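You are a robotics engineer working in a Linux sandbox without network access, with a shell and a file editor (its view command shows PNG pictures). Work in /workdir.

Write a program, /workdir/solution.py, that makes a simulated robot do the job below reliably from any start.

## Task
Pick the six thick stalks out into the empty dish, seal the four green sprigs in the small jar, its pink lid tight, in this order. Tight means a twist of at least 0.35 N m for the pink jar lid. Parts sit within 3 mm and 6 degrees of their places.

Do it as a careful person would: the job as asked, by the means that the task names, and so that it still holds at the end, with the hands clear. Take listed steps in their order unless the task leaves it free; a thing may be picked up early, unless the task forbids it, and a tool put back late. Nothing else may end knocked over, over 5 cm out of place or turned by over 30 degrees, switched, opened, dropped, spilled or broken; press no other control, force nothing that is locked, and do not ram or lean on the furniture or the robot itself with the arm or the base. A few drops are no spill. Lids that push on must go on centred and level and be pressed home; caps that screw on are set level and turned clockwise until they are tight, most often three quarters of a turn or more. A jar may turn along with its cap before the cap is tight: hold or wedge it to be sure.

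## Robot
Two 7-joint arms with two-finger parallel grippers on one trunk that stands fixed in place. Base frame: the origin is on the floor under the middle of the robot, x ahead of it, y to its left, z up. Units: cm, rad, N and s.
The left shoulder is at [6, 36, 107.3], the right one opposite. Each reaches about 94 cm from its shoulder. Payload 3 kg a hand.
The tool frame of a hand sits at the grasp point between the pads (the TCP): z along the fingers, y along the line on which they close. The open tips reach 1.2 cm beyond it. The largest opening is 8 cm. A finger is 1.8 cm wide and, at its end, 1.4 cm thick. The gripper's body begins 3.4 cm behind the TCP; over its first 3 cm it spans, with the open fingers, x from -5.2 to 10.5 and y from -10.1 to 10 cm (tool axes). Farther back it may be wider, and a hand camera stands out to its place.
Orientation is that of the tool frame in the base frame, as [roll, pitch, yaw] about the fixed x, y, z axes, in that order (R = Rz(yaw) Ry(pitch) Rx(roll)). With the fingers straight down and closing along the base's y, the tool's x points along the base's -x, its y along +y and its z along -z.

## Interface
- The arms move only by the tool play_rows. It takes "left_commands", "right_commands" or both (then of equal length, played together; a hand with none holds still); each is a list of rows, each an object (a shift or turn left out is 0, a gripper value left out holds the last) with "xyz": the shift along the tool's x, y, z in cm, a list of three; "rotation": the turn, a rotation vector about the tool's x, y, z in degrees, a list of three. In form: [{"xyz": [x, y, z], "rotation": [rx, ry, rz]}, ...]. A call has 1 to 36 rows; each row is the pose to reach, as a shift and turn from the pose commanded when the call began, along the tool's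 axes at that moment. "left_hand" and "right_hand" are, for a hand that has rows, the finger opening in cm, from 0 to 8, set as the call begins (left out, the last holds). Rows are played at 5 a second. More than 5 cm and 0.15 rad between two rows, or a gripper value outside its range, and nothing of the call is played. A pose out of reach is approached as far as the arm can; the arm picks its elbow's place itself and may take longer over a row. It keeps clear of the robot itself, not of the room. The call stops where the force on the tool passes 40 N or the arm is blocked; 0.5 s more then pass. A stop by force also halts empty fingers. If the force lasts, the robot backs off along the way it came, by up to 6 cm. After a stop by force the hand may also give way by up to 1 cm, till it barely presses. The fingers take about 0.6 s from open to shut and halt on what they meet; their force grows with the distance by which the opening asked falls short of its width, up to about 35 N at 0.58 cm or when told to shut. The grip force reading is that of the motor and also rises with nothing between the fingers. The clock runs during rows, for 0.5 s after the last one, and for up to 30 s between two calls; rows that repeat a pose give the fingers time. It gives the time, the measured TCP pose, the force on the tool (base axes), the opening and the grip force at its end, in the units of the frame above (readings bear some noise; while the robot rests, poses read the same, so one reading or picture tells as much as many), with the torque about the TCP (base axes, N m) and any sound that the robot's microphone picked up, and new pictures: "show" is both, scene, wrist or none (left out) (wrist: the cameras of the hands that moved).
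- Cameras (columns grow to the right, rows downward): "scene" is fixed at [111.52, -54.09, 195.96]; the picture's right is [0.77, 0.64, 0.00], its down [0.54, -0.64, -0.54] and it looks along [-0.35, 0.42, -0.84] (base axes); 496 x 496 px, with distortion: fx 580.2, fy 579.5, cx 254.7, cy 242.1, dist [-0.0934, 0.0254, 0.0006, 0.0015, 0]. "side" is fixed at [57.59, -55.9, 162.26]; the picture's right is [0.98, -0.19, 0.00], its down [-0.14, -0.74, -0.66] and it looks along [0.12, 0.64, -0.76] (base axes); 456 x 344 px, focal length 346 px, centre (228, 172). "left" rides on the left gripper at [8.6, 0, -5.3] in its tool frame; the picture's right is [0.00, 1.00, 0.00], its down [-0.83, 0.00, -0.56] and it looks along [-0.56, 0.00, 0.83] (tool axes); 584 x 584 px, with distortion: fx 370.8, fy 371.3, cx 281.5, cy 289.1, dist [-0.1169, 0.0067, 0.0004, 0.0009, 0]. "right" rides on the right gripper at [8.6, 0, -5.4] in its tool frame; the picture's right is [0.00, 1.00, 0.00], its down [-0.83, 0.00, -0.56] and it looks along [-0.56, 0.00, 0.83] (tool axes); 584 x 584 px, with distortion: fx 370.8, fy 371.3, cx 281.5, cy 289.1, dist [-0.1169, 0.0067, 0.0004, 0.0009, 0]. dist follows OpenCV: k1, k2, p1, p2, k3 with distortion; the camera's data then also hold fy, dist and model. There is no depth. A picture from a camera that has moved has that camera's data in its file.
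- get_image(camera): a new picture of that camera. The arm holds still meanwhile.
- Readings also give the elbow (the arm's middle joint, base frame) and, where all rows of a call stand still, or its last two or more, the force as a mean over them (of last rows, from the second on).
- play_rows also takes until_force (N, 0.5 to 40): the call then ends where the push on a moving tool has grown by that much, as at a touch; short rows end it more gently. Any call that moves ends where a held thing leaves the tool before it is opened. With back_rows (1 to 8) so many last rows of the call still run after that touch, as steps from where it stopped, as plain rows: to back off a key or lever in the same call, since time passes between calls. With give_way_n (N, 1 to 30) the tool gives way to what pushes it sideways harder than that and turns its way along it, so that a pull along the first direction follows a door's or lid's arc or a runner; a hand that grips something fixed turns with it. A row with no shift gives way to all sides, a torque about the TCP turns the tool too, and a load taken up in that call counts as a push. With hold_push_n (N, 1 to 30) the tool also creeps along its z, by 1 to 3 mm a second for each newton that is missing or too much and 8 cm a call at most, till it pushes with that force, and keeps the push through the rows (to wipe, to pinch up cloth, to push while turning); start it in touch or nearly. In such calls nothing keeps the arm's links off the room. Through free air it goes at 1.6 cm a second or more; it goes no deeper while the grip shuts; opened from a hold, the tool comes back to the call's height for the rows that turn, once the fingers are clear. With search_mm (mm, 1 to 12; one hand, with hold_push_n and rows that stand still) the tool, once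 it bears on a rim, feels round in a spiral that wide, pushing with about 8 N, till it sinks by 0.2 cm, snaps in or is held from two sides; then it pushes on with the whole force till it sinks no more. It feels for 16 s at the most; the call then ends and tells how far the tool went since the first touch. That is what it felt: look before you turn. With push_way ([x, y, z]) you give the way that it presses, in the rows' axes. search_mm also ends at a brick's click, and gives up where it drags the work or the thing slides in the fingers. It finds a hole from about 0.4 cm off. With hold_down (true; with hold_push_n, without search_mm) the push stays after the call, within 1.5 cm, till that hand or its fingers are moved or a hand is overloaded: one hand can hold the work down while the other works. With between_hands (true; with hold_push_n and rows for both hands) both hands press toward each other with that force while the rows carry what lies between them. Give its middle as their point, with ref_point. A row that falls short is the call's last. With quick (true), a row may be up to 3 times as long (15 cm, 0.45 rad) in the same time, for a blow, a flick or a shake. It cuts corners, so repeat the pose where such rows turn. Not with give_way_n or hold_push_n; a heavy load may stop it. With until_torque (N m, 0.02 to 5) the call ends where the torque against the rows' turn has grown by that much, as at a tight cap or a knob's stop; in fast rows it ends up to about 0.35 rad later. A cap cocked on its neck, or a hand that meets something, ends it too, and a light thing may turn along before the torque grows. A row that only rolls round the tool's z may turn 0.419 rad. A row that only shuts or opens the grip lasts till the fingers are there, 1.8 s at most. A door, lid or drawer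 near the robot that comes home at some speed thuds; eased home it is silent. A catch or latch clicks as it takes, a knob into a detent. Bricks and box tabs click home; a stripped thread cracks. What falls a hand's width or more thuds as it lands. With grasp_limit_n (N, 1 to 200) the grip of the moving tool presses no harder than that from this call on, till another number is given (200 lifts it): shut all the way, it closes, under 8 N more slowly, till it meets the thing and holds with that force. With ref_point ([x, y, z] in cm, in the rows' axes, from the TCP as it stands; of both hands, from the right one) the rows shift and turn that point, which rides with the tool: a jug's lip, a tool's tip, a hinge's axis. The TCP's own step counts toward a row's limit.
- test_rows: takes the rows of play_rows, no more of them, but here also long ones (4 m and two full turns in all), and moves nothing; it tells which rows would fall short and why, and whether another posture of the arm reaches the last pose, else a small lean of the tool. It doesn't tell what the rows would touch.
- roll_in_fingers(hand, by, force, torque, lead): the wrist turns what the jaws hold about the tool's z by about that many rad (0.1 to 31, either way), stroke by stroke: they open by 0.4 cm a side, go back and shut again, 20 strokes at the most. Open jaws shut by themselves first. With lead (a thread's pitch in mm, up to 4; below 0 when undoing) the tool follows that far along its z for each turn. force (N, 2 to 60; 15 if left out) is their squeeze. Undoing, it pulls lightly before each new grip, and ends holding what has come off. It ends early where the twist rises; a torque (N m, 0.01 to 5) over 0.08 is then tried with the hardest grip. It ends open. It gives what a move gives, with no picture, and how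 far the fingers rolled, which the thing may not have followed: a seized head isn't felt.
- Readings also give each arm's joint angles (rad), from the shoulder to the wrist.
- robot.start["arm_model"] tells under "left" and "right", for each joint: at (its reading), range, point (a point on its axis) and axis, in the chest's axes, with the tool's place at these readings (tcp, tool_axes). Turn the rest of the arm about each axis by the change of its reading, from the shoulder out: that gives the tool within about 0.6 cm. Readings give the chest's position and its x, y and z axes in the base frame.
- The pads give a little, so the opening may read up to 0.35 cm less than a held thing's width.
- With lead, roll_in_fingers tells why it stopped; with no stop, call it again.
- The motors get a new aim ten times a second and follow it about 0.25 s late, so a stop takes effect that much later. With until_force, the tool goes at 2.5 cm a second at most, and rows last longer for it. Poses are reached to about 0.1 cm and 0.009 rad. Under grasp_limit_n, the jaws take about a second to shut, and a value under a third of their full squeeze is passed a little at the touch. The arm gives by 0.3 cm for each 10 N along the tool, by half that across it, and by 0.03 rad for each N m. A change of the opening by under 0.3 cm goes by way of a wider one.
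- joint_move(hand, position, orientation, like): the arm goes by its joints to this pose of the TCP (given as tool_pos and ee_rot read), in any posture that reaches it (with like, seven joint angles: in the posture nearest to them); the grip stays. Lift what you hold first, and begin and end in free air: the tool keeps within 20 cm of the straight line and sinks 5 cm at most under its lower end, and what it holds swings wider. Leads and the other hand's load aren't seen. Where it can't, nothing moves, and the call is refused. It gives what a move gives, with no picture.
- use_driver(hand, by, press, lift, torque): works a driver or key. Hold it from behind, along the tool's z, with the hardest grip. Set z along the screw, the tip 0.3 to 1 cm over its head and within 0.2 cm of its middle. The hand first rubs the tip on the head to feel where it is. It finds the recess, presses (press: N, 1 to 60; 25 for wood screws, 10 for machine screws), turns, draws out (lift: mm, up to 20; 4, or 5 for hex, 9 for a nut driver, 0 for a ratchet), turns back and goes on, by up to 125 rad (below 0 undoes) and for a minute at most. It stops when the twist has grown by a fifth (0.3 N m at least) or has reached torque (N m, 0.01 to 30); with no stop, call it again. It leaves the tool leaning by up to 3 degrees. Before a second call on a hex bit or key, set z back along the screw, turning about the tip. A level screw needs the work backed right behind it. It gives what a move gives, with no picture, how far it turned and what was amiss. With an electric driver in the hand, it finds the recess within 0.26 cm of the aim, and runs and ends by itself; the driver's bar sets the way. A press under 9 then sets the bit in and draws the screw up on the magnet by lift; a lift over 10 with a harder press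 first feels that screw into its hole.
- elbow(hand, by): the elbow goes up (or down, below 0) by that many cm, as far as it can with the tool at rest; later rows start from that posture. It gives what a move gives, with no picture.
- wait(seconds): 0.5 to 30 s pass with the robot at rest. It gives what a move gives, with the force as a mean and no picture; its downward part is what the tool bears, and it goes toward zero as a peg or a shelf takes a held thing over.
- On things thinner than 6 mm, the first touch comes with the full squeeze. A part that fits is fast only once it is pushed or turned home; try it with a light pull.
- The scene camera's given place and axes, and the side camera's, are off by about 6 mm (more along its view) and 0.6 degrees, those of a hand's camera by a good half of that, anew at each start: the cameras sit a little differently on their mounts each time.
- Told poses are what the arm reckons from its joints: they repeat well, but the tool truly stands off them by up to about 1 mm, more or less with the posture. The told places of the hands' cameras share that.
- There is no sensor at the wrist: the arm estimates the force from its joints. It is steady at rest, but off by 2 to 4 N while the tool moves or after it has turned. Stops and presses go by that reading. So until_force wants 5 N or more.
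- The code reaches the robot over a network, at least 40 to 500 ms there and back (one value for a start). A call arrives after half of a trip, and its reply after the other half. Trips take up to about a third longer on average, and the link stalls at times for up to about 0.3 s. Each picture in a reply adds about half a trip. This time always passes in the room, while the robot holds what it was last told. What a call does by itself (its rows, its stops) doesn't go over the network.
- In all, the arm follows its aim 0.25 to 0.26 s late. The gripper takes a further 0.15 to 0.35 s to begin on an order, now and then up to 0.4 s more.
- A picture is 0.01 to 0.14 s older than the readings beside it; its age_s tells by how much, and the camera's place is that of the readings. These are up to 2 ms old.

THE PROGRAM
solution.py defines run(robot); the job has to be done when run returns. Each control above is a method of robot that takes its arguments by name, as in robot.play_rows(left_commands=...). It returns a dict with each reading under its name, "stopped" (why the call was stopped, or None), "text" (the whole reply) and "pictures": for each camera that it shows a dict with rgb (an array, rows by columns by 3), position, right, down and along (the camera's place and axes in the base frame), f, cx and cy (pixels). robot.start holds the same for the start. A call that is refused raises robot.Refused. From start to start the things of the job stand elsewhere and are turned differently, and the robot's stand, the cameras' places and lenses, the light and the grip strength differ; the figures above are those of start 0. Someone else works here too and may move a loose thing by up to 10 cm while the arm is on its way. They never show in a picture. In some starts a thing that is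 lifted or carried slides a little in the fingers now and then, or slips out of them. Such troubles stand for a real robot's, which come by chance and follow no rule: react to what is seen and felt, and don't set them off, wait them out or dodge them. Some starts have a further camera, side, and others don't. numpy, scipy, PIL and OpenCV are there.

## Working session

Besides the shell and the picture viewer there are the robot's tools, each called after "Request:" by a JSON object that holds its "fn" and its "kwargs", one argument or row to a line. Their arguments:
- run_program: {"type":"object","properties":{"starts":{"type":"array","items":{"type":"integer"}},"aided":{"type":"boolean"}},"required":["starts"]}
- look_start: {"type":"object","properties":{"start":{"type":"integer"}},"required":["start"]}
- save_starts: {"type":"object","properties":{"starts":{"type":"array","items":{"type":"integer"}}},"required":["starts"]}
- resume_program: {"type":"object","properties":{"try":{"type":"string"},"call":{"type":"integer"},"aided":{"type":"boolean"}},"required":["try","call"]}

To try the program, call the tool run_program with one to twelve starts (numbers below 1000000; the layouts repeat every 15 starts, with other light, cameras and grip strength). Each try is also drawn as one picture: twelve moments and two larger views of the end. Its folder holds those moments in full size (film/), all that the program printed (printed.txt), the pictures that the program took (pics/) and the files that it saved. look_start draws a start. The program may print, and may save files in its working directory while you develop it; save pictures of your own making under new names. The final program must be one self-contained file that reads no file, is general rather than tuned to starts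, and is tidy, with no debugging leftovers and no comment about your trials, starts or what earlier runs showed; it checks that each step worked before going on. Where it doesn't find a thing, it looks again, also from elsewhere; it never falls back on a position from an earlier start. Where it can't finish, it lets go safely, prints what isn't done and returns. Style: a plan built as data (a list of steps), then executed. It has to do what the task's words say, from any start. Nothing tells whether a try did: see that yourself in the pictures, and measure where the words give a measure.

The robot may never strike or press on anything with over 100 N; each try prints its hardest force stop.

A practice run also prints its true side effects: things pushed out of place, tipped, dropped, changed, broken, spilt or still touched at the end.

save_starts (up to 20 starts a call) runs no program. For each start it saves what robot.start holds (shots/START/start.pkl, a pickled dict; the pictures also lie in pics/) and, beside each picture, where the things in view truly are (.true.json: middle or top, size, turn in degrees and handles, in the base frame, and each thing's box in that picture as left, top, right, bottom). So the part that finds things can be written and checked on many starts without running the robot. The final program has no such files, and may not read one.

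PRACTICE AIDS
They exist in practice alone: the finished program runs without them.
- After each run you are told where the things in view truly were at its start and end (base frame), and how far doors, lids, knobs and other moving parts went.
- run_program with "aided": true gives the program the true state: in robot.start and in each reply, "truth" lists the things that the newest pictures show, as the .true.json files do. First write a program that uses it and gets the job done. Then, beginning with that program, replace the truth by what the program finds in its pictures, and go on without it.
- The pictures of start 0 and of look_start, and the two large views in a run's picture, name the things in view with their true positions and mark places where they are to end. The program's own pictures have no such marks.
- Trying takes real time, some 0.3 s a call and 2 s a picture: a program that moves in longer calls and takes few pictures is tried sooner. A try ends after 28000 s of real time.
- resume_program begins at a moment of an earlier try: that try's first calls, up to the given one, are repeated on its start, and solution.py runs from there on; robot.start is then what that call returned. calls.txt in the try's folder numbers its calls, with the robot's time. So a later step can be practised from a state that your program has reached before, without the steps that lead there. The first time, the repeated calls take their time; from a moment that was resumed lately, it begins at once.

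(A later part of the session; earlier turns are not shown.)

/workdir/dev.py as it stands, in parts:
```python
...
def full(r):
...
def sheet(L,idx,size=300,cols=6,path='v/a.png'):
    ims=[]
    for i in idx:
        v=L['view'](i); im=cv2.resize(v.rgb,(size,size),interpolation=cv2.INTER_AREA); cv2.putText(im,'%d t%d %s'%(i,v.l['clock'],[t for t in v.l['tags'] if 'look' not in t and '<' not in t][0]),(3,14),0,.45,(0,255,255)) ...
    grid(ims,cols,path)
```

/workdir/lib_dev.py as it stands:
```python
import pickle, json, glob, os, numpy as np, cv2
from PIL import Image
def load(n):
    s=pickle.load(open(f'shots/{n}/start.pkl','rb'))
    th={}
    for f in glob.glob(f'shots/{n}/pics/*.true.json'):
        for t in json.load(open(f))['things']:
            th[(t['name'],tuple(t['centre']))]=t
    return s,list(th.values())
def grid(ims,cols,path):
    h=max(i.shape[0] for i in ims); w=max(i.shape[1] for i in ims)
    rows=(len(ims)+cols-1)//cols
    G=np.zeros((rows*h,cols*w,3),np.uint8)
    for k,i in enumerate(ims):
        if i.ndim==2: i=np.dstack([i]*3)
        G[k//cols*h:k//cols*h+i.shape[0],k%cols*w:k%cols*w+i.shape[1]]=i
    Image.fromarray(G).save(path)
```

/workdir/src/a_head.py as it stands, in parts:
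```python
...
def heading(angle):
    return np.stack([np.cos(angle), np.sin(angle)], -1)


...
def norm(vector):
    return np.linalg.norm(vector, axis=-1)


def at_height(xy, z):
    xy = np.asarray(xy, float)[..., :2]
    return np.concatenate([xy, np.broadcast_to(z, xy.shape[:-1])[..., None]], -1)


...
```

```bash
cd /workdir; grep -n -B12 -A25 "hold_push_n" src_016/g*.py | sed -n 1,110p; for d in runs/01[4567]_*; do echo $d $(grep -E "lid height" $d/log.txt 2>/dev/null| awk '{print $NF}' | tr '\n' ' '); done
```

```text
441-            self.move_jar(self.spot_for_jar(bench.lid))
442-        self.locate_jar(arm, 3)
443-        self.take_round(plan_upright(bench, place, 7, [arm], bench.lid), 2 * LID_RADIUS, 200)
444-        bench.lid = None
445-        arm.picture() #DBG
446-        place = at_height(bench.jar, bench.table + LID_RESTING + LID_GRIP)
447-        self.go(arm, place, attitude(arm.yaw_for(place, np.pi)))
448-        arm.picture() #DBG
449-        level = arm.feel_down(place, 1.6)
450-        say("lid on", level, arm.read("ft_force")) #DBG
451-        if level is None or level > 0.4:
452-            raise Failed("the lid did not go onto the neck")
453:        self.screw(arm, 280 * DEG, hold_push_n=6)
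454-        self.regrip(arm)
455:        self.screw(arm, 90 * DEG, hold_push_n=6)
456-        arm.picture() #DBG
457-
458-    def screw(self, arm, angle, **options):
459-        arm.follow([(arm.place - UP * LID_LEAD * part / (2 * np.pi), turn(-UP * part) @ arm.axes)
460-                    for part in np.linspace(0, angle, int(angle) + 2)[1:]], **options)
461-        say("screwed", arm.measured()[0], arm.read("ft_force"), arm.read("moment"), arm.width) #DBG
462-
463-    def regrip(self, arm):
464-        arm.release(7.4)
465-        place = arm.measured()[0]
466-        arm.place = place
467-        arm.travel(place, attitude(arm.yaw_for(place, np.pi)), place[2])
468-        arm.grip(200)
469-
470-    def tighten(self, twist):
471-        """Lift the jar by its lid, hold it with the other hand and turn the lid up to this twist in N m."""
472-        bench, arm = self.bench, self.nearest(self.bench.jar)
473-        helper, = (other for other in self.arms if other is not arm)
474-        for share in np.linspace(0, 1, 11):
475-            meeting = at_height(bench.tray.centre + share * (bench.dish.centre - bench.tray.centre) - 3 * bench.tray.axes[0],
476-                                bench.table + 19)
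477-            way = heading(helper.azimuth(meeting))
478-            sideways = attitude(bearing(way), way * np.pi / 2)
479-            if helper.slack(meeting, sideways) > 8:
480-                break
runs/014_start5
runs/015_start5
runs/016_start45
runs/016_start46
runs/016_start47
runs/016_start48
runs/016_start49
runs/016_start51
runs/016_start52
runs/016_start53
runs/016_start55
runs/016_start56
runs/016_start57
runs/016_start59
runs/017_start38
runs/017_start40
runs/017_start52
runs/017_start53
runs/017_start55
runs/017_start56
```

```bash
cd /workdir; sed -n 18,34p runs/018_start65/log.txt | cut -c1-200; cat src/f_grasp.py
```

```text
 169    dish [ 69.17 -22.11] -83.18 0.80
 169   lay [ 64.02 -22.05  78.57] [ 0. 12.] 2.08
 183    dish [ 69.18 -22.12] -83.31 0.81
 183   in dish [0.85]
 183 PIECE 1 st0.94@79.4,28.5(-0.1,-0.06,1)
 186    tray [70.92  6.18] -0.24 0.82
 186 slide tray [-3.2   0.02] 0.04
 203 jar [81.56 37.8 ] 0.36 err [-0.04  0.1 ]
 212   sight st0.96@79.4,28.4(-0.1,-0.06,-1)
 212   plan l sh0.0/0.0 sk0 lean[0. 0.] w1.1 c1.2
 228   sight st0.97@79.4,28.4(-0.1,-0.00,-1)
 235 STOP left stopped in row 17 (left hand): the force on the tool passed its limit at 40 N (the readings are from after the stop); the commanded pose is now the measured one [79.42 28.42 77.21] 1.10
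 235   touch -0.04
 239   width 0.53
 245    dish [ 69.18 -22.19] -83.43 0.85
 245   lay [ 63.39 -20.57  78.37] [-0.  6.] 2.81
 262    dish [ 69.19 -22.12] -83.24 0.81


# ---------------------------------------------------------------- planning grasps

@dataclass
class Bench:
    """What is known to be on the table."""
    tray: Pan
    dish: Pan = None
    jar: np.ndarray = None
    lid: np.ndarray = None
    clutter: tuple = None
    pieces: list = field(default_factory=list)

    @property
    def table(self):
        return self.tray.table

    @property
    def pans(self):
        return [pan for pan in (self.tray, self.dish) if pan]

    def tops(self, xy, without=None):
        """The height of what stands at these places; zero where nothing does."""
        grid, clutter = self.clutter
        layers = [clutter[grid.cells(xy)]] + [pan.walls(xy) for pan in self.pans if pan is not without]
        for centre, radius, height in ((self.jar, JAR_RADIUS + 0.3, JAR_HEIGHT + 0.3), (self.lid, LID_RADIUS, LID_HEIGHT)):
            if centre is not None and centre is not without:
                layers.append((norm(xy - centre) < radius) * (self.table + height))
        layers += [(piece.distance(xy) < piece.width / 2) * (piece.floor + piece.width)
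                   for piece in self.pieces if piece is not without and piece.score > 0.5]
        return np.max(layers, 0)


def wire(corners, spacing):
    """Points along the closed line through the corners."""
    corners = np.array(corners, float)
    return np.concatenate([np.linspace(a, b, int(norm(b - a) / spacing) + 1, endpoint=False)
                           for a, b in zip(corners, np.roll(corners, -1, 0))])


def gripper_points(opening):
    profile = [(0.92, 0, 1.2), (0.92, 1.4, 1.2), (0.95, 1.4, -0.3), (1.1, 2.45, -2.5), (1.1, 2.65, -3.4), (1.1, 0, -3.4)]
    fingers = [wire([(face * x, side * (opening / 2 + y), z) for x, y, z in profile], 0.6)
               for face in (-1, 1) for side in (-1, 1)]
    body = [wire([(back, -half, z), (front, -half, z), (front, half, z), (back, half, z)], 0.3 * -z - 0.3)
            for back, front, half, z in BODY_SECTIONS]
    return np.concatenate(fingers + body)


def carried(points, places, axes):
    """Points given in tool axes, for each pose of the tool."""
    return np.float32(places[:, None] + points @ axes.swapaxes(1, 2))


class Obstacles:
    """The tops of all that stands around a place, widened by each of the margins."""

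    MARGINS = [(0.2, 0.03, np.inf), (0.4, 0.08, 1.0), (0.8, 0.08, 0.4), (1.6, 0.8, 0.2)]

    def __init__(self, bench, centre, without=None, half=17):
        self.grid, self.table, self.layers = Grid(centre, half, 0.1), bench.table, []
        tops = np.float32(bench.tops(self.grid.xy, without))
        for beside, above, cost in self.MARGINS:
            disc = np.uint8(norm(Grid((0, 0), beside, self.grid.cell).xy) < beside + 0.03)
            self.layers.append((cv2.dilate(tops, disc) + above, cost))

    def cost(self, places, axes, opening, load=None):
        """For each pose of the tool, how tight it is; infinite where the gripper or the load's points collide."""
        own = gripper_points(opening)
        points = carried(own, places, axes)
        total = np.where((points[:, own[:, 2] < -3, 2] < self.table + 1).any(1), np.inf, 0.0)
        if load is not None:
            points = np.concatenate([points, np.broadcast_to(load, (len(points), *load.shape[-2:]))], 1)
        cells = self.grid.cells(points)
        for tops, cost in self.layers:
            total[(points[..., 2] < tops[cells]).any(1)] += cost
        return total


@dataclass
class Grasp:
    """A pose of the tool; load holds points along the piece's axis, in tool axes, once it is held."""
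    arm: Arm
    place: np.ndarray
    axes: np.ndarray
    opening: float
    cost: float
    load: np.ndarray = None


def best_pose(arms, places, axes, opening, cost):
    totals = np.array([cost + arm.strain(places, axes) for arm in arms])
    which, k = np.unravel_index(totals.argmin(), totals.shape)
    return Grasp(arms[which], places[k], axes[k], opening, totals[which, k])


def tilted(yaws, pitches, rolls):
    """Tool axes for all combinations of these angles in degrees, with the pitch and the roll of each."""
    angles = np.array(list(itertools.product(-np.asarray(yaws), pitches, rolls)))
    return FINGERS_DOWN @ Rotation.from_euler("ZYX", angles, degrees=True).as_matrix(), angles[:, 1], angles[:, 2]


def bites(piece):
    """Ways to take a piece: (shift along it, shift across it, skew of the fingers in degrees, opening, cost)."""
    stalk = piece.kind == "stalk"
    for skew, shift, play in itertools.product(range(-60, 61, 15), np.arange(-3, 4) * 0.8 if stalk else (-0.5, 0, 0.5),
                                               (0.3, 0.5)):
        angle = abs(skew) * DEG
        if stalk:
            opening = (STALK_WIDTH + 2 * play) / np.cos(angle) + 1.9 * np.tan(angle)
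        else:
            opening = SPRIG_WIDTH + 3 * play + (SPRIG_LENGTH - SPRIG_WIDTH) * np.sin(angle)
        yield shift, 0.0, skew, opening, 2 * angle ** 2 + abs(shift) * (0.1 if stalk else 1.0) + 0.25 * (play < 0.5)
    for aside in (0.0, -0.3, 0.3, -0.55, 0.55):
        yield 0.0, aside, 90, min(8, piece.length + 1.1), (2.6 if stalk else 1.5) + 2 * abs(aside)


def plan_grasp(bench, piece, arms, handicap):
    """The best grasp of a piece, with the tips on the floor. Its cost is infinite if there is none."""
    stalk, obstacles, found = piece.kind == "stalk", Obstacles(bench, piece.centre, piece), []
    pad = np.array(list(itertools.product(np.linspace(-0.9, 0.9, 19), [0], np.linspace(-0.6, 1.2, 19))))
    for shift, aside, skew, opening, cost in bites(piece):
        swivel = skew % 90 and skew * stalk
        steepest = 19 if skew == 90 and stalk else 550 / max(abs(swivel), 1)
        axes, pitch, roll = tilted(piece.yaw / DEG + skew + np.array([0, 180]),
                                   [p for p in range(-30, 31, 6) if abs(p) < steepest],
                                   np.arange(-2, 3) * (3.5 if stalk and skew < 90 else 1 if stalk else 8))
        pads = pad @ axes.swapaxes(1, 2)
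        biting = abs(pads[..., 2] - pads[..., 2].min(1, keepdims=True) - 0.4 * piece.width) < 0.12
        spot = piece.centre + shift * heading(piece.yaw)
        middle = spot + aside * heading(piece.yaw + np.pi / 2) * ramp(abs(pitch), 18, 6)[:, None]
        places = at_height(middle - (pads[..., :2] * biting[..., None]).sum(1) / biting.sum(1)[:, None],
                           piece.floor - (gripper_points(opening) @ axes[:, 2].T).min(0))
        spine = np.linspace(-0.5, 0.5, 7)[:, None] * (piece.length - piece.width) - shift
        load = at_height(spot + spine * heading(piece.yaw + swivel * DEG), piece.floor + piece.width / 2)
        sole = np.array(list(itertools.product((-1.1, 0, 1.1), np.linspace(-1, 1, 14) * (opening / 2 + 1.4), [1.2])))
        raised = (opening + 2.8) * np.sin(abs(roll) * DEG) / piece.width
        cost = (cost + 0.7 * (pitch / min(steepest, 24)) ** 2 + np.where(raised < 1.05, 1.5 * raised ** 2, np.inf)
                + 3 * piece.litter(carried(sole, places, axes)).mean(1)
                + obstacles.cost(places + 0.05 * UP, axes, opening, load if swivel else None))
        for arm in arms:
            grasp = best_pose([arm], places, axes, opening, cost + handicap(arm))
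            found.append(replace(grasp, load=(load - grasp.place) @ grasp.axes))
            found[-1].dbg = "%s sh%.1f/%.1f sk%d lean%s w%.1f c%.1f" % (arm.side[0], shift, aside, skew, np.round(grasp.axes[2, :2] / DEG), opening, grasp.cost) #DBG
    return min(found, key=lambda grasp: grasp.cost)


def plan_drag(bench, piece, shift, arms):
    """The best pose for pressing on a piece with the shut fingertips and dragging it by shift."""
    obstacles, found = Obstacles(bench, piece.centre + shift / 2, piece), []
    axes, pitch, _ = tilted(piece.yaw / DEG + np.array([90, 270]), range(-15, 16, 3), [0])
    steps = at_height(np.linspace(0, 1, 4)[:, None] * shift, 0)
    spine = at_height(piece.centre + np.linspace(-0.5, 0.5, 5)[:, None] * piece.length * heading(piece.yaw),
                      piece.floor + piece.width / 2)
    for k, aside in itertools.product((1, 2, 3) if piece.kind == "stalk" else (2,), (0, -0.4, 0.4, -0.75, 0.75)):
        places = spine[k] - axes @ (aside, 0, 1.2 + piece.width / 2)
        tight = np.max([obstacles.cost(places + step, axes, 0, spine + step if step.any() else None)
                        for step in steps], 0)
        cost = 0.4 * tight + 0.4 * abs(k - 2) + 2 * aside ** 2 + (pitch / 12) ** 2
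        found += [best_pose([arm], places, axes, 0, cost + 0.1 * arm.strain(places + steps[-1], axes)) for arm in arms]
    return min(found, key=lambda pose: pose.cost)


def plan_upright(bench, place, opening, arms, without):
    """The best pose with the fingers straight down at this place."""
    axes = tilted(range(0, 360, 6), [0], [0])[0]
    places = np.tile(place, (len(axes), 1))
    return best_pose(arms, places, axes, opening, Obstacles(bench, place, without).cost(places, axes, opening))


def plan_laying(bench, pan, grasp, crowding):
    """The best pose for letting a held piece go just over a pan's floor; crowding gives the cost of its places."""
    arm, opening = grasp.arm, min(8, grasp.arm.width + 0.9)
    spots = Grid(pan.centre, np.divide(pan.size[:2], 2) - 4.7, 1.1, pan.yaw).xy.reshape(-1, 2)
    axes, pitch, roll = tilted(pan.yaw / DEG + np.arange(0, 360, 22.5), range(-24, 25, 8), range(-12, 13, 6))
    load = grasp.load @ axes.swapaxes(1, 2)
    lowest = np.minimum((gripper_points(opening) @ axes[:, 2].T).min(0), load[..., 2].min(1) - 0.3)
    places = at_height(spots[:, None] - load[:, 3, :2], pan.table + PAN_FLOOR + 0.6 - lowest).reshape(-1, 3)
    cost = np.tile(0.6 * (load[..., 2].max(1) - lowest) + (pitch / 40) ** 2 + (roll / 20) ** 2, len(spots))
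    axes = np.tile(axes, (len(spots), 1, 1))
    load = carried(grasp.load, places, axes)
    inside = -pan.outside(load).max(1) - PAN_WALL
    cost = cost + crowding(load) + np.where(inside > 0.6, ramp(inside, 2, 0.6), np.inf)
    few = np.argsort(cost + arm.strain(places, axes))[:2500]
    tight = Obstacles(bench, pan.centre, half=26).cost(places[few], axes[few], opening)
    return best_pose([arm], places[few], axes[few], opening, cost[few] + tight)
```

```bash
cd /workdir; cat > t9.py <<'E'
import pickle,sys,numpy as np
np.set_printoptions(precision=2,suppress=True,linewidth=200)
L=pickle.load(open('runs/%s/meta.pkl'%sys.argv[1],'rb'))
for q in L['q']:
    if float(sys.argv[2])<=q[0]<=float(sys.argv[3]): print("%.1f"%q[0],q[1][0],q[2],np.array(q[3]),"%.1f"%q[4],q[5],q[6],q[7],q[8])
E
python t9.py 018_start65 222 241; echo; python t9.py 018_start62 160 170;  echo; python t9.py 018_start67 1224 1270; grep -E "^ *[0-9]+ .*(23[0-5]\.[0-9])" runs/018_start65/calls.txt | cut -c1-300 | head -5
```

```text
223.5 l [79.36 28.43 90.05] [ 0.05  0.78  0.08  1.36 -0.07  1.01  1.51] 6.9 [1.0, -1.2, 0.7] 1.39 travel go
228.5 l [79.36 28.43 81.8 ] [ 0.04  0.91  0.09  1.35 -0.1   0.89  1.52] 6.9 [0.9, -0.6, -1.0] 1.27 move lower
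231.8 l [79.42 28.42 78.4 ] [ 0.04  0.97  0.08  1.32 -0.1   0.85  1.52] 6.5 [1.4, 0.8, 0.9] 1.27 move lower
235.8 l [79.42 28.42 77.21] [ 0.04  1.    0.08  1.31 -0.1   0.84  1.52] 6.3 [0.1, 0.8, -0.3] 1.1 move feel_down
236.7 l [79.42 28.42 77.28] [ 0.04  1.    0.08  1.31 -0.1   0.84  1.52] 6.3 [0.8, 0.3, -0.8] 1.61 move pick
239.5 l [79.42 28.42 77.28] [ 0.04  1.    0.08  1.31 -0.1   0.84  1.52] 6.3 [-0.4, 1.1, -0.3] 0.53 grip pick

161.1 l [39.07 72.65 90.04] [-0.3   0.15 -0.56  2.41  0.49  0.65 -1.88] 31.6 [-1.4, -0.7, 0.7] 1.54 travel go
165.3 l [39.07 72.65 81.95] [-0.35  0.37 -0.47  2.37  0.78  0.55 -2.12] 31.3 [0.5, 1.0, 0.4] 1.54 move lower
167.2 l [39.07 72.64 81.38] [-0.36  0.39 -0.46  2.36  0.79  0.54 -2.13] 31.2 [-1.0, -2.2, -0.4] 1.54 move lower
168.8 l [39.07 72.64 90.04] [-0.28  0.15 -0.58  2.41  0.49  0.65 -1.89] 31.5 [-0.5, -1.2, -1.7] 1.54 move let_go

1224.8 l [79.61 37.92 98.24] [-0.25  0.82  0.33  1.08 -0.13  1.39  0.8 ] 3.5 [-6.9, 1.2, -3.2] 0.0 travel go
1228.3 l [78.29 35.87 89.99] [-0.11  0.73  0.15  1.45 -0.12  0.96  1.76] 8.4 [-6.8, -0.2, -3.5] 7.6 travel go
1231.2 l [78.29 35.87 85.35] [-0.1   0.8   0.13  1.45 -0.13  0.89  1.76] 8.6 [-0.7, 0.0, -1.5] 7.6 move lower
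1234.0 l [78.29 35.87 85.35] [-0.1   0.8   0.13  1.45 -0.13  0.89  1.76] 8.6 [-0.6, -0.4, -1.5] 5.88 grip take_round
1241.7 l [78.29 35.87 85.05] [-0.57  1.    0.81  1.4  -0.78  1.07 -2.64] 8.4 [7.8, 0.2, 6.2] 5.88 screw run_lid_down
1243.5 l [78.29 35.87 85.05] [-0.57  1.    0.81  1.4  -0.78  1.07 -2.64] 8.4 [7.9, 0.5, 3.7] 7.38 release run_lid_down
1249.3 l [78.29 35.87 85.05] [-0.25  0.83  0.33  1.44 -0.29  0.92  0.27] 8.5 [2.7, 1.9, 1.1] 7.38 travel run_lid_down
1252.0 l [78.33 35.93 85.17] [-0.25  0.83  0.33  1.44 -0.29  0.92  0.27] 8.4 [2.0, 0.9, 1.5] 5.89 grip run_lid_down
1255.4 l [78.33 35.93 85.05] [-0.45  0.92  0.61  1.41 -0.57  1.   -1.51] 8.2 [6.7, -1.4, 7.1] 5.89 screw run_lid_down
1257.7 l [78.33 35.93 85.05] [-0.45  0.92  0.61  1.41 -0.57  1.   -1.51] 8.2 [7.1, -0.4, 3.1] 7.38 release run_lid_down
1259.1 l [78.29 35.87 89.99] [-0.47  0.84  0.64  1.43 -0.53  1.05 -1.52] 8.4 [7.1, -1.7, 2.4] 7.38 travel go
1266.2 l [78.26 35.86 89.93] [-0.47  0.84  0.64  1.43 -0.53  1.05 -1.52] 8.5 [6.6, -1.7, 2.1] 0.86 grip feel_lid
1267.8 l [78.29 35.87 88.09] [-0.46  0.87  0.62  1.43 -0.55  1.02 -1.52] 8.5 [0.4, 0.2, 0.9] 0.0 move lower
1268.6 l [78.29 35.87 89.99] [-0.47  0.84  0.63  1.43 -0.53  1.05 -1.52] 8.4 [1.1, 3.1, 0.1] 0.0 move let_go
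95 231.8 s play_rows
96 235.8 s play_rows
```

```bash
cd /workdir; for d in runs/016_*; do echo $d; grep -E "screwed|lid on" $d/log.txt | cut -c1-120; grep -E "twist" $d/log.txt | awk '{printf "%s:%s ",$3,$4}' | cut -c1-300; echo; done 2>/dev/null | head -70
```

```text
runs/016_start45
1246 lid on -0.06 [1.2, 0.9, -0.1]
1254 screwed [78.82 33.56 85.13] [-6.2, 5.6, 5.2] [-0.16, -0.3, 0.35] 5.85
1271 screwed [78.89 33.55 84.8 ] [-3.3, 0.0, 7.1] [-0.22, -0.16, 0.08] 5.88

runs/016_start46
1056 lid on -0.02 [0.6, -1.2, -0.5]
1064 screwed [78.69 39.76 85.14] [0.1, 0.4, 5.5] [-0.67, 0.16, 0.39] 5.88
1080 screwed [78.73 39.84 84.72] [0.6, -0.7, 7.6] [-0.24, 0.1, 0.22] 5.85

runs/016_start47
Stopped: the arm fell short. Not done: find the tray; find the things on the bench; pick the six stalks into the dish; p

runs/016_start48
 955 lid on -0.06 [-2.6, -0.5, -0.7]
 963 screwed [76.32 37.33 85.32] [-3.4, -7.8, 5.1] [0.47, -0.51, 0.18] 5.87
 981 screwed [76.46 37.24 85.28] [-1.8, -3.5, 6.9] [-0.05, -0.56, -0.05] 5.83

runs/016_start49
 886 lid on -0.08 [-0.1, -1.2, -0.1]
 893 screwed [65.96 46.82 84.98] [-1.1, -4.7, 6.4] [0.32, 0.28, 0.07] 5.88
 910 screwed [66.03 46.87 84.55] [-0.9, -1.3, 6.3] [0.45, 0.19, 0.09] 5.85

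runs/016_start51
 918 lid on 0.88 [0.9, 0.5, 0.0]
Stopped: the lid did not go onto the neck. Not done: screw the lid onto the jar; tighten the lid; take the hands away.

runs/016_start52
Stopped: only 5 of the 6 stalks are in the dish. Not done: pick the six stalks into the dish; put the four sprigs into t

runs/016_start53
 732 lid on -0.06 [-0.6, 0.4, 0.7]
 739 screwed [62.75 44.19 85.31] [14.9, 3.3, 5.7] [-0.16, 2.03, 0.48] 5.89
 756 screwed [62.87 44.24 85.18] [5.5, -0.1, 6.3] [-0.16, 0.88, 0.09] 5.87

runs/016_start55
Stopped: only 5 of the 6 stalks are in the dish. Not done: pick the six stalks into the dish; put the four sprigs into t

runs/016_start56
 820 lid on -0.04 [0.1, 1.2, -0.4]
 827 screwed [77.26 30.05 85.04] [-1.5, -6.4, 4.6] [1.08, -0.21, 0.37] 5.88
 844 screwed [77.32 29.98 84.9 ] [1.6, -3.5, 5.1] [0.37, 0.13, 0.13] 5.84

runs/016_start57
 781 lid on -0.09 [0.8, 0.2, 0.2]
 789 screwed [72.37 35.74 85.  ] [5.3, -6.2, 5.4] [0.11, 0.05, -0.01] 5.87
 806 screwed [72.44 35.73 84.86] [-2.3, -0.5, 3.3] [0.26, -0.23, 0.15] 5.88

runs/016_start59
Stopped: it found no way there; nothing moved. Not done: put the four sprigs into the jar; screw the lid onto the jar; t
```

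```bash
cd /workdir; cat dev.py | head -60; cat > t10.py <<'E'
from dev import *
import sys
L=full(sys.argv[1]); t0,t1=float(sys.argv[2]),float(sys.argv[3])
idx=[i for i,p in enumerate(L['pics']) if t0<=p['clock']<=t1]
print([(i,int(L['pics'][i]['clock']),L['pics'][i]['tags'][:3]) for i in idx])
sheet(L,idx,int(sys.argv[4]) if len(sys.argv)>4 else 400,int(sys.argv[5]) if len(sys.argv)>5 else 3)
E
python t10.py 018_start62 150 181; grep -n "@41\." runs/018_start62/log.txt | cut -c1-150; sed -n 86,104p runs/018_start62/log.txt | cut -c1-150
```

```text
from lib_dev import *
import time
for _f in sorted(glob.glob('src/*.py')): exec(compile(open(_f).read(),_f,'exec'))
RUNS=sorted(glob.glob('runs/00[678]_start*'),key=lambda r:int(r.split('start')[1])%15)
def data(r,cal=True):
    L=pickle.load(open(r+'/log.pkl','rb'))
    M={s:Camera() for s in('left','right')}
    if cal: M={k:Camera(m) for k,m in pickle.load(open('v/cal_%s.pkl'%os.path.basename(r),'rb')).items()}
    V=[]
    for l in L:
        v=View(l['pic'],M[l['cam']],l['pose'],l['width']); v.tag=l['tag']; v.cam=l['cam']; V.append(v)
    T={}
    for l in L:
        for t in l['truth'] or []:
            ts=T.setdefault(t['name'],[])
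            if not any(norm(np.subtract(t['centre'],o['centre']))<.5 for o in ts): ts.append(t)
    if cal:
        tr=T['picking tray'][0]; g=Grid(tr['centre'],(16,30),.5,tr['yaw']*DEG); loc=abs((g.xy-g.centre)@g.axes.T); P=at_height(g.xy[(loc[...,0]>14)|(loc[...,1]>20)],76)[None]
        for k,c in M.items():
            S=[v.sample(P,v.chroma()) for v in V if v.cam==k]; c.cast=np.median(np.concatenate([s[ok] for s,ok in S]),0)
    return V,T,M
def pans(T): return [Pan(np.array(T[n][0]['centre'][:2]),T[n][0]['yaw']*DEG,s,76.) for n,s in(('picking tray',TRAY_SIZE),('empty steel dish',DISH_SIZE))]
np.set_printoptions(precision=2,suppress=True,linewidth=220)
def say(*a): print(*a)
def full(r):
    r=glob.glob('runs/'+r+'*')[0] if not r.startswith('runs') else r
    L=pickle.load(open(r+'/meta.pkl','rb')); fs=[f for f in sorted(glob.glob(r+'/pics/*.png'),key=lambda f:int(os.path.basename(f).split('_')[0])) if '/000_' not in f]
    assert len(fs)==len(L['pics']),(len(fs),len(L['pics']))
    C={k:Camera(*v) for k,v in L['cams'].items()}
    import functools
    @functools.lru_cache(40)
    def view(i):
        l=L['pics'][i]; v=View(dict(l['pic'],rgb=np.array(Image.open(fs[i]).convert('RGB'))),C[l['cam']],l['pose'],l['width']); v.l=l; v.i=i
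        v.pans=l['pans'] and [Pan(*p) for p in l['pans']]; return v
    L['view']=view; L['idx']=lambda *tags:[i for i,l in enumerate(L['pics']) if all(t in l['tags'] for t in tags)]
    return L
def sheet(L,idx,size=300,cols=6,path='v/a.png'):
    ims=[]
    for i in idx:
        v=L['view'](i); im=cv2.resize(v.rgb,(size,size),interpolation=cv2.INTER_AREA); cv2.putText(im,'%d t%d %s'%(i,v.l['clock'],[t for t in v.l['tags'] if 'look' not in t and '<' not in t][0]),(3,14),0,.45,(0,255,255)); ims.append(im)
    grid(ims,cols,path)
[(33, 150, ['look', 'look_round', 'inspect']), (34, 156, ['look', 'look_round', 'inspect']), (35, 165, ['pick', 'bring', 'gather']), (36, 172, ['look', 'look_round', 'search']), (37, 176, ['look', 'look_round', 'search']), (38, 180, ['look', 'look_round', 'search'])]
6:  70 st0.97@70.1,36.8(-0.1,0.00,0) st0.96@41.1,71.3(0.0,-0.12,0) st0.95@33.4,44.0(-0.1,-0.05,-3) st0.93@51.1,26.1(-0.0,-0.07,0) st0.83@59.8,41.1(-0.
21: 143 PIECE 1 st0.96@41.1,71.3(0.0,-0.12,0)
23: 156   sight st0.99@41.0,71.3(0.0,-0.06,0)
25: 165   sight st1.00@41.2,71.1(-0.2,0.00,0)
27: 180 search [41.06 71.31] 1 st0.99@41.0,71.2(-0.0,-0.01,-1)
63: 326 PIECE 4 st0.99@41.0,71.2(-0.0,-0.01,-1)
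66: 355   sight st0.99@41.0,71.3(0.0,-0.07,-1)
73: 392   sight st0.99@41.0,71.2(0.0,-0.01,-1)
75: 402   sight st0.95@41.0,71.2(-0.0,-0.01,-1)
 445 remedy [0. 0.] [0. 0.] False [5.   0.05] 2.36
 467 drag [5.   0.05] 0.52 -0.04
 484 SETBACK no stalk lies there
 495 search [43.09 44.39] 1 st0.81@43.8,43.7(0.1,0.13,1) st0.35@43.9,43.0(0.7,-0.30,-13) st0.17@45.0,50.1(none) st0.10@46.5,50.4(none) st0.07@43.6,49.
 495 PIECE 5 st0.81@43.8,43.7(0.1,0.13,1)
 503    tray [51.74 46.2 ] 45.49 0.78
 503   sight st0.78@43.8,43.7(0.1,0.13,1)
 503   plan l sh0.0/0.0 sk90 lean[6. 0.] w8.0 c3.6
 503 remedy [0. 0.] [0. 0.] False [-0.02  2.5 ] 2.46
 524 drag [-0.02  2.5 ] 0.27 -0.05
 535    tray [51.82 46.28] 45.43 0.78
 535   sight st0.83@43.9,45.3(0.3,0.09,3)
 535   plan l sh0.0/0.0 sk0 lean[ 0. -3.] w1.1 c1.3
 544   sight st0.88@43.8,45.4(0.1,0.07,3)
 550   touch -0.03
 554   width 0.53
 559   leaves 0.00
 562    dish [72.49 21.72] -41.54 0.84
 562   lay [68.18 16.86 78.35] [-0. -6.] 0.91
```

View /workdir/v/a.png

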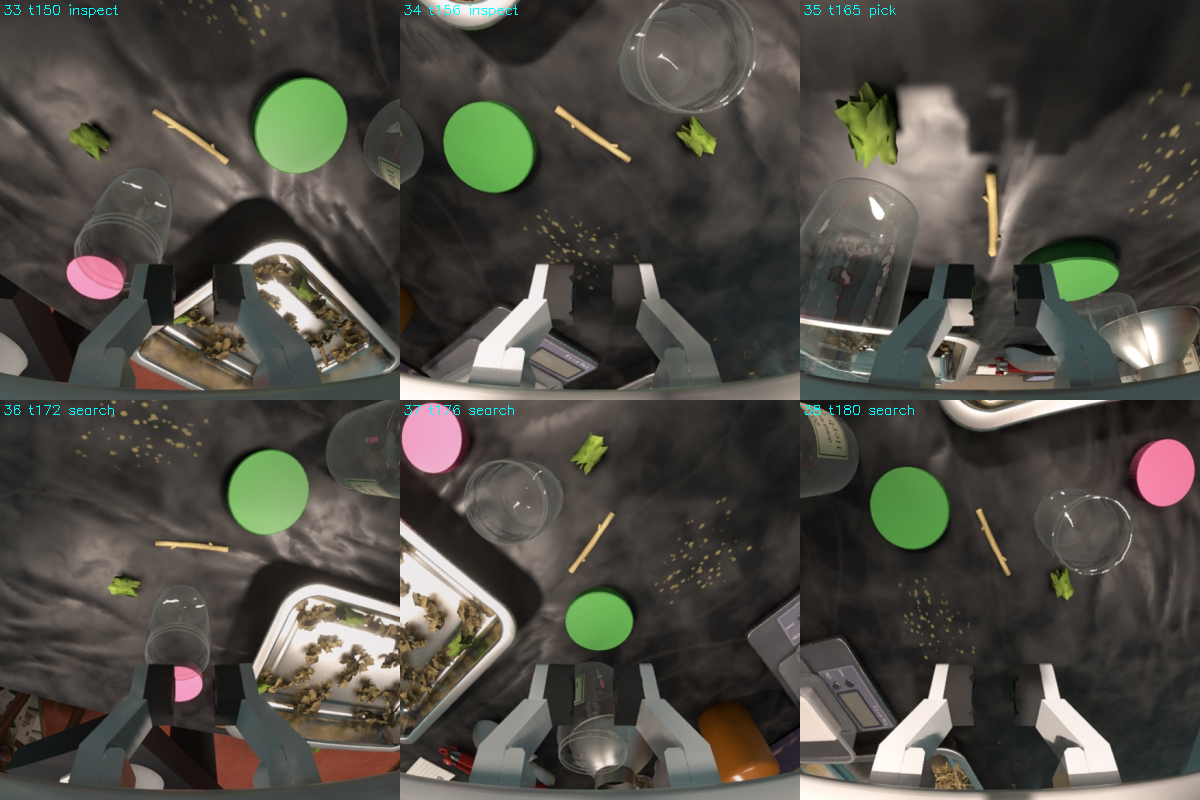

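```bash
cd /workdir; cat > t11.py <<'E'
from dev import *
L=full('018_start62'); v=L['view'](35); place,axes=v.tool_pose
print(place, axes, v.l['jar'], [ (t['name'],t['centre']) for t in v.l['truth'] if 'jar' in t['name']])
place=np.array([39.07,72.64,81.38])
rim=at_height(v.l['jar']+2.75*heading(np.arange(24)*np.pi/12),84.8)
print((rim-place)@axes)
for n,ts in v.l['known'].items():
    if norm(np.array(ts[0]['centre'][:2])-place[:2])<25: print(n,ts[0]['centre'],ts[0].get('size'),(np.array(ts[0]['centre'])-place)@axes)
E
python t11.py; sed -n 63,80p runs/018_start62/log.txt | cut -c1-150
```

```text
[39.13 72.64 81.96] [[-0.79  0.59  0.17]
 [ 0.57  0.81 -0.12]
 [-0.21 -0.   -0.98]] [39.79 63.82] [('sample jar', [36.4, 65.7, 80.4]), ('pink jar lid', [31.0, 57.1, 76.8]), ('open packing jar', [59.4, 71.4, 81.2])]
[[-8.51 -5.13 -1.68]
 [-8.02 -4.6  -1.79]
 [-7.43 -4.23 -1.91]
 [-6.75 -4.02 -2.06]
 [-6.05 -4.   -2.21]
 [-5.37 -4.17 -2.35]
 [-4.75 -4.51 -2.48]
 [-4.24 -5.   -2.59]
 [-3.87 -5.61 -2.67]
 [-3.67 -6.3  -2.71]
 [-3.65 -7.01 -2.71]
 [-3.81 -7.71 -2.68]
 [-4.14 -8.35 -2.6 ]
 [-4.62 -8.87 -2.5 ]
 [-5.22 -9.24 -2.37]
 [-5.89 -9.45 -2.23]
 [-6.59 -9.47 -2.08]
 [-7.28 -9.31 -1.94]
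 [-7.9  -8.97 -1.81]
 [-8.41 -8.47 -1.7 ]
 [-8.78 -7.86 -1.62]
 [-8.98 -7.18 -1.58]
 [-9.   -6.46 -1.58]
 [-8.84 -5.76 -1.61]]
sample jar [36.4, 65.7, 80.4] [5.8, 5.8, 8.8] [-1.65 -7.19  1.36]
green sprig [32.9, 71.1, 76.9] [3.1, 1.9, 1.9] [ 4.94 -4.85  3.54]
pink jar lid [31.0, 57.1, 76.8] [6.0, 6.0, 1.6] [ -1.54 -17.32   5.04]
small screw lid [49.5, 72.1, 76.7] [7.6, 7.6, 1.4] [-7.61  5.67  6.39]
open packing jar [59.4, 71.4, 81.2] [7.6, 7.6, 10.5] [-16.8   10.89   3.73]
leaf crumb [33.9, 93.4, 76.1] [0.8, 0.5, 0.1] [17.07 13.82  1.75]
 326 PIECE 4 st0.99@41.0,71.2(-0.0,-0.01,-1)
 331 jar [36.47 65.74] 0.28 err [-0.03  0.04]
 347 jar [36.53 65.72] 0.36 err [0.03 0.02]
 355   sight st0.99@41.0,71.3(0.0,-0.07,-1)
 355   plan l sh2.4/0.0 sk-15 lean[29. -0.] w2.1 c2.3
 355 remedy [0. 0.] [0. 0.] True [0. 0.] 1.51
 360 jar [36.49 65.8 ] 0.31 err [-0.01  0.1 ]
 360 move jar [36.49 65.8 ] [23.72 66.59]
 379 stand 0.00
 383 jar [23.72 66.59] 0.35 err [ 0.02 -0.01]
 392   sight st0.99@41.0,71.2(0.0,-0.01,-1)
 392   plan l sh0.0/0.0 sk0 lean[0. 0.] w1.6 c0.0
 402   sight st0.95@41.0,71.2(-0.0,-0.01,-1)
 408   touch -0.03
 412   width 0.55
 418    dish [72.46 21.77] -41.53 0.82
 418   lay [69.54 18.47 78.16] [0. 0.] 0.18
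 432    dish [72.46 21.79] -41.55 0.85
```

```bash
cd /workdir; sed -n '56,156p' runs/018_start74/log.txt | grep -v -E "TEXT|   dish|   tray" | cut -c1-170; sed -n 136,146p runs/018_start62/log.txt | cut -c1-150
```

```text
 361   width 0.60
 366   lay [ 65.75 -21.56  78.88] [-8.  6.] 2.20
 382   in dish [0.99 0.94 0.89]
 382 PIECE 3 st0.79@66.4,4.6(0.1,-0.15,0)
 391   sight st0.89@66.4,4.7(0.1,-0.09,0)
 391   plan r sh-2.4/0.0 sk0 lean[6. 0.] w1.6 c1.1
 407   sight st0.87@66.3,4.7(-0.0,-0.09,2)
 414   touch None
 418   width 0.00
 418 SETBACK the fingers did not close on a stalk alone
 439 search [66.36  4.64] 1 st0.84@66.6,4.9(0.2,0.06,0) st0.13@66.1,5.9(-0.8,0.68,-16) st0.12@65.8,13.5(none) st0.11@73.4,-1.1(none) st0.10@62.4,9.1(none) st0.09@63.4,14.
 439 PIECE 3 st0.84@66.6,4.9(0.2,0.06,0)
 447   sight st0.85@66.5,4.8(0.1,-0.00,0)
 447   plan r sh-1.6/0.0 sk0 lean[0. 0.] w1.6 c0.9
 463   sight st0.84@66.5,4.8(0.1,-0.00,1)
 470   touch None
 473   width 0.55
 480   leaves 0.00
 482   lay [ 69.9  -23.74  78.32] [0. 0.] 0.18
 497   in dish [1.   0.95 0.95 0.9 ]
 571 survey 1 table 76.19 tray (array([67.62,  6.01]), np.float64(0.6486841030059554)) dish (array([ 65.54, -22.03]), np.float64(0.7353822250171913)) jar [69.32 49.42] 0.
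 571 lid [62.08 30.06] 0.59
 571 st0.85@80.4,-2.0(-0.1,0.09,1) st0.09@62.2,14.1(none) st0.08@75.2,5.7(0.1,0.24,-81) st0.07@73.0,-0.7(none) sp0.88@54.5,-8.6(0.1,-0.03,5) sp0.88@85.5,34.2(-0.1,-0.10,3
 571 big jar [92.62 18.49] 0.50
 571 PIECE 4 st0.85@80.4,-2.0(-0.1,0.09,1)
 600   sight st0.77@80.5,-2.4(-0.5,0.02,1)
 600   plan l sh-2.4/0.0 sk-60 lean[-6.  7.] w5.6 cinf
 600 remedy [-3.2   0.02] [0. 0.] False [0. 0.] 3.03
 600 slide tray [-3.2   0.02] 0.08
 639   sight st0.97@80.4,-1.9(-0.0,0.15,-1)
 639   plan r sh2.4/0.0 sk-15 lean[-12.   3.] w2.1 c1.8
 649   sight st0.99@80.4,-2.2(-0.3,0.09,-1)
 656   touch None
 660   width 0.05
 660 SETBACK the fingers did not close on a stalk alone
 675 search [80.42 -2.01] 2 st0.99@80.3,-2.0(-0.1,0.14,-1) st0.98@77.4,2.2(-0.0,-0.14,0) st0.08@70.1,-5.0(none)
 675 PIECE 4 st0.98@77.4,2.2(-0.0,-0.14,0)
 677 SETBACK the arm fell short
 679 PIECE 4 st0.99@80.3,-2.0(-0.1,0.14,-1)
 687   sight st0.97@80.3,-1.9(-0.0,0.14,-1)
 687   plan r sh-2.4/0.0 sk-15 lean[-12.   3.] w2.1 c1.7
 687 remedy [-1.2   0.01] [0. 0.] False [0. 0.] 2.29
 687 slide tray [-1.2   0.01] 0.08
 715   sight st0.97@80.2,-1.9(-0.0,0.20,-1)
 715   plan r sh-2.4/0.0 sk-15 lean[-12.   3.] w2.1 c1.7
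 726   sight st1.00@80.2,-2.1(-0.2,0.20,-1)
 732   touch None
 736   width 0.07
 736 SETBACK the fingers did not close on a stalk alone
 751 search [80.26 -1.95] 2 st0.99@79.9,-1.9(-0.0,0.14,-1) st0.98@77.4,2.2(0.0,-0.10,0) st0.09@68.7,-5.1(none)
 751 PIECE 4 st0.98@77.4,2.2(0.0,-0.10,0)
 754 SETBACK the arm fell short
 755 PIECE 4 st0.99@79.9,-1.9(-0.0,0.14,-1)
 764   sight st0.97@79.9,-1.9(-0.0,0.08,-1)
 764   plan r sh-2.4/0.0 sk-15 lean[-12.   3.] w2.1 c1.4
 764 remedy [0. 0.] [0. 0.] False [-0.02 -2.5 ] 2.59
 784 drag [-0.02 -2.5 ] 0.75 0.00
 796   sight st0.98@79.9,-1.9(-0.0,0.19,-1)
 796   plan r sh-2.4/0.0 sk-15 lean[-12.   3.] w2.1 c1.4
 805   sight st1.00@79.9,-2.1(-0.2,0.19,-1)
 812   touch -0.24
 816   width 0.45
 820   lay [ 71.05 -24.47  79.02] [-8.  0.] 0.93
 833   in dish [0.99 0.99 0.95 0.94 0.91]
 907 survey 2 table 76.19 tray (array([62.99,  6.02]), np.float64(0.6398714974353501)) dish (array([ 65.59, -22.02]), np.float64(0.7148931278174655)) jar [69.44 49.54] 0.
 907 lid [62.08 30.1 ] 0.59
 907 st0.96@77.6,2.3(-0.1,0.05,0) st0.09@57.6,14.2(none) st0.08@61.3,13.7(none) st0.06@70.7,6.4(none) sp0.89@76.8,42.1(-0.1,0.06,-3) sp0.88@85.5,34.3(-0.1,-0.15,-2) sp0.8
 907 big jar [92.67 18.46] 0.46
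 907 PIECE 5 st0.96@77.6,2.3(-0.1,0.05,0)
 930   sight st0.99@77.6,2.3(-0.2,0.11,0)
 930   plan l sh2.4/0.0 sk0 lean[0. 0.] w1.6 c1.4
 930 remedy [0. 0.] [0. 0.] False [0.03 2.5 ] 2.60
 951 drag [0.03 2.5 ] 0.15 -0.01
 963   sight st0.99@77.6,4.8(-0.1,0.08,0)
 963   plan l sh1.6/0.0 sk0 lean[0. 0.] w1.1 c1.4
 971   sight st0.99@77.6,4.7(-0.0,0.08,0)
 978   touch -0.00
 981   width 0.55
 986   lay [ 59.37 -20.26  78.51] [ 0. -6.] 2.30
 999   in dish [1.   1.   0.99 0.94 0.89 0.89]
 722 jar [23.72 66.59] 0.32 err [ 0.02 -0.01]
 722 PIECE 3 sp0.79@53.0,55.7(-0.0,-0.13,-52)
 732    tray [51.71 46.21] 45.24 0.81
 732   sight sp0.81@53.0,55.7(-0.0,-0.11,-63)
 732   plan l sh-0.5/0.0 sk-15 lean[-6.  0.] w3.1 c1.6
 738   sight sp0.88@53.4,56.1(0.0,-0.74,12)
 744   touch 1.31
 752   width 0.05
 752 SETBACK the fingers did not close on a sprig alone
 765 search [53.02 55.67] 1 sp0.84@53.1,56.0(-0.0,-0.18,-15)
 765 PIECE 3 sp0.84@53.1,56.0(-0.0,-0.18,-15)
```

```bash
cd /workdir; cat src/e_small.py
```

```text
# ---------------------------------------------------------------- finding stalks and sprigs

@dataclass(eq=False)
class Piece:
    """A stalk or a sprig lying on a surface at the height floor."""
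    kind: str
    centre: np.ndarray
    yaw: float
    floor: float
    score: float
    length: float
    leaves: tuple = None
    put_down: int = 0

    @property
    def width(self):
        return STALK_WIDTH if self.kind == "stalk" else SPRIG_WIDTH

    def distance(self, xy):
        """The distance from the piece's axis."""
        offset = abs((xy[..., :2] - self.centre) @ np.array([heading(self.yaw), heading(self.yaw + np.pi / 2)]).T)
        return np.hypot(np.maximum(offset[..., 0] - (self.length - self.width) / 2, 0), offset[..., 1])

    def matches(self, other):
        """Whether the other may be another sighting of this piece."""
        aligned = self.kind == "sprig" or abs(wrap(self.yaw - other.yaw, np.pi)) < 0.45
        return self.kind == other.kind and aligned and self.distance(other.centre) < 1.0

    def litter(self, xy):
        """How surely leaves lie at these places near the piece."""
        if self.leaves is None:
            return np.zeros(xy.shape[:-1])
        grid, share = self.leaves
        return share[grid.cells(xy)] * (self.distance(xy) > 0.4)


def floor_at(pans, xy):
    return pans[0].table + PAN_FLOOR * np.any([pan.outside(xy) < -2 for pan in pans], 0)


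def sightings(views, pans, grid, lift):
    """For each view that sees some of the grid: the view, the grid's points and how well it sees each."""
    points = at_height(grid.xy, floor_at(pans, grid.xy) + lift)
    for view in views:
        weight = np.float32(view.sample(points, view.light)[1])
        seen = points[weight > 0]
        weight[weight > 0] = np.all([pan.shows(seen, view.eye) for pan in pans], 0) * np.minimum(
            1, (26 / norm(seen - view.eye)) ** 4)
        if weight.max() > 0.1:
            yield view, points, weight


def grain(rgb):
    """The direction across the local edges as (cos, sin) of twice its angle, short where it is unclear."""
    level = np.log(blur(rgb, 0.7) + 10)
    u, v = np.gradient(level, axis=(0, 1))
    uu, uv, vv = (blur(product.mean(2), 0.8) for product in (u * u, u * v, v * v))
    return np.array([uu - vv, 2 * uv]) / (uu + vv + 1e-4)


def trimmed(stalk):
    """The stalk with the middle and the length that its ends give, if both lie bare."""
    grid, tan = stalk.leaves
    steps = np.arange(-110, 111) * 0.05
    line = stalk.centre + steps[:, None] * heading(stalk.yaw)
    band = line + np.linspace(-0.2, 0.2, 5)[:, None, None] * heading(stalk.yaw + np.pi / 2)
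    runs = ndimage.label(tan[grid.cells(band)].max(0) > 0.45)[0]
    run = steps[runs == runs[110]]
    if not runs[110] or not 6.0 < np.ptp(run) < 7.7:
        return stalk
    return replace(stalk, centre=stalk.centre + run.mean() * heading(stalk.yaw), length=np.ptp(run))


def find_stalks(views, pans, grid):
    """Straight tan rods, which leaves may partly cover, the likeliest first."""
    def layer(view, points, weight):
        tan = view.sample(points, view.tint("tan"))[0]
        return np.array([tan, *grain(view.sample(points)[0])]), weight * ~mirror

    mirror = np.any([abs(pan.outside(grid.xy) + 2.2) < 0.65 for pan in pans], 0)
    maps, seen = fuse(itertools.starmap(layer, sightings(views, pans, grid, STALK_WIDTH / 2)), 0.03)
    if not np.any(seen):
        return []
    maps = np.float32(np.dstack([*maps, seen < 0.05]))
    size = int(np.hypot(*grid.shape)) + 2

    def along(image, length, width):
        return cv2.blur(image, tuple(2 * int(extent / grid.cell / 2) + 1 for extent in (width, length)))

    best, best_yaw = np.zeros(grid.shape, np.float32), np.zeros(grid.shape)
    for angle in np.arange(0, 180, 3):
        spin = cv2.getRotationMatrix2D(grid.middle[::-1].tolist(), -float(angle), 1)
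        spin[:, 2] += size / 2 - grid.middle[::-1]
        tan, cos, sin, hidden = cv2.split(cv2.warpAffine(maps, spin, (size, size)))
        lined = -(cos * np.float32(np.cos(2 * angle * DEG)) + sin * np.float32(np.sin(2 * angle * DEG)))
        core = ramp(along(tan, 0.3, 0.25), 0.15, 0.6)
        flank = along(tan, 0.6, 0.3)
        flanks = [np.roll(flank, side * round(0.65 / grid.cell), 1) for side in (-1, 1)]
        bare = core * ramp(along(lined, 0.8, 0.6), 0.35, 0.8) * (1 - 0.25 * (flanks[0] + flanks[1]))
        score = along(bare - 1.5 * np.maximum(1 - core - hidden, 0), 6.2, 0)
        score = cv2.warpAffine(score, spin, grid.shape[::-1], flags=cv2.INTER_LINEAR | cv2.WARP_INVERSE_MAP)
        best_yaw[score > best] = angle * DEG + bearing(grid.axes[0])
        best = np.maximum(best, score * ~mirror)
    find_stalks.dbg = maps, best.copy() #DBG
    stalks = []
    while best.max() > 0.06 and len(stalks) < 25:
        cell = np.unravel_index(best.argmax(), best.shape)
        centre, yaw = grid.xy[cell], best_yaw[cell]
        stalks.append(trimmed(Piece("stalk", centre, yaw, float(floor_at(pans, centre)), float(best[cell]),
                                    STALK_LENGTH, (grid, maps[..., 0]))))
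        offset = abs((grid.xy - centre) @ np.array([heading(yaw), heading(yaw + np.pi / 2)]).T)
        parallel = abs(wrap(best_yaw - yaw, np.pi)) < 20 * DEG
        best[(offset[..., 0] < np.where(parallel, 5.5, 1)) & (offset[..., 1] < 0.5 + 0.08 * offset[..., 0])] = 0
    return stalks


def past_jar(points, eye, jar):
    """Whether points are seen without looking through what lies in the jar."""
    if jar is None:
        return True
    slant = (eye - points)[..., :2] / (eye[2] - points[..., 2:])
    return np.all([norm(points[..., :2] + slant * rise - jar) > JAR_RADIUS for rise in (-1, 0, 2, 4)], 0)


def blobs(views, pans, grid, colour, lift, jar=None):
    """The patches on which the views agree that they have this colour: (cells' places, agreement)."""
    share = fuse(((view.sample(points, view.tint(colour))[0], weight * past_jar(points, view.eye, jar))
                  for view, points, weight in sightings(views, pans, grid, lift)), 0.03)[0]
    labels, count = ndimage.label(blur(share + np.zeros(grid.shape), 0.12 / grid.cell) > 0.4)
    return [(grid.xy[labels == k], share[labels == k].mean()) for k in range(1, count + 1)]


def find_sprigs(views, pans, grid, jar):
    sprigs = []
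    for cells, share in blobs(views, pans, grid, "green", 1.1, jar):
        area = len(cells) * grid.cell ** 2
        if 0.8 < area < 16:
            centre = cells.mean(0)
            axis = np.linalg.eigh(np.cov(cells.T))[1][:, 1]
            ahead = (cells - centre) @ axis > 0
            for part in [cells] if area < 8.5 else [cells[ahead], cells[~ahead]]:
                yaw = bearing(np.linalg.eigh(np.cov(part.T))[1][:, 1])
                sprigs.append(Piece("sprig", part.mean(0), yaw, float(floor_at(pans, centre)),
                                    share * min(area / 4.5, 1), SPRIG_LENGTH))
    return sorted(sprigs, key=lambda sprig: -sprig.score)


def find_lid(views, pans, grid, lift):
    """The middle of the pink lid whose top is this high, or None."""
    fits = [fit_lid(views, cells.mean(0), floor_at(pans, cells.mean(0)) + lift)
            for cells, _ in blobs(views, pans, grid, "pink", lift) if 12 < len(cells) * grid.cell ** 2 < 50]
    centre, score = max(fits, key=lambda fit: fit[1], default=(None, 0))
    say("lid", centre, score) #DBG
    return centre if score > 0.35 else None


def find_clutter(views, table, grid, unknown):
    """The tops of whatever stands on the unknown cells: space is free where bare table shows behind it."""
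    def bare(view):
        light, ok = view.sample(at_height(grid.xy, table), view.light)
        usual = np.percentile(light[ok & unknown] if (ok & unknown).any() else view.light, 40)
        return np.float32((view.light < usual + 0.45) * view.tint("grey"))

    images = [bare(view) for view in views]
    tops, solid = np.zeros(grid.shape), unknown
    for z in table + np.arange(0.5, TRAVEL_HEIGHT - 2, 0.5):
        free, seen = fuse(view.sample(at_height(grid.xy, z), image) for view, image in zip(views, images))
        solid = solid & (free < (0.3 if z < table + 2 else 0.08)) & (seen > 2)
        tops[solid] = z
    labels, count = ndimage.label(ndimage.binary_opening(tops > table + 1))
    return np.array([0] + [np.percentile(tops[labels == k], 20) + 0.3 for k in range(1, count + 1)])[labels]
```

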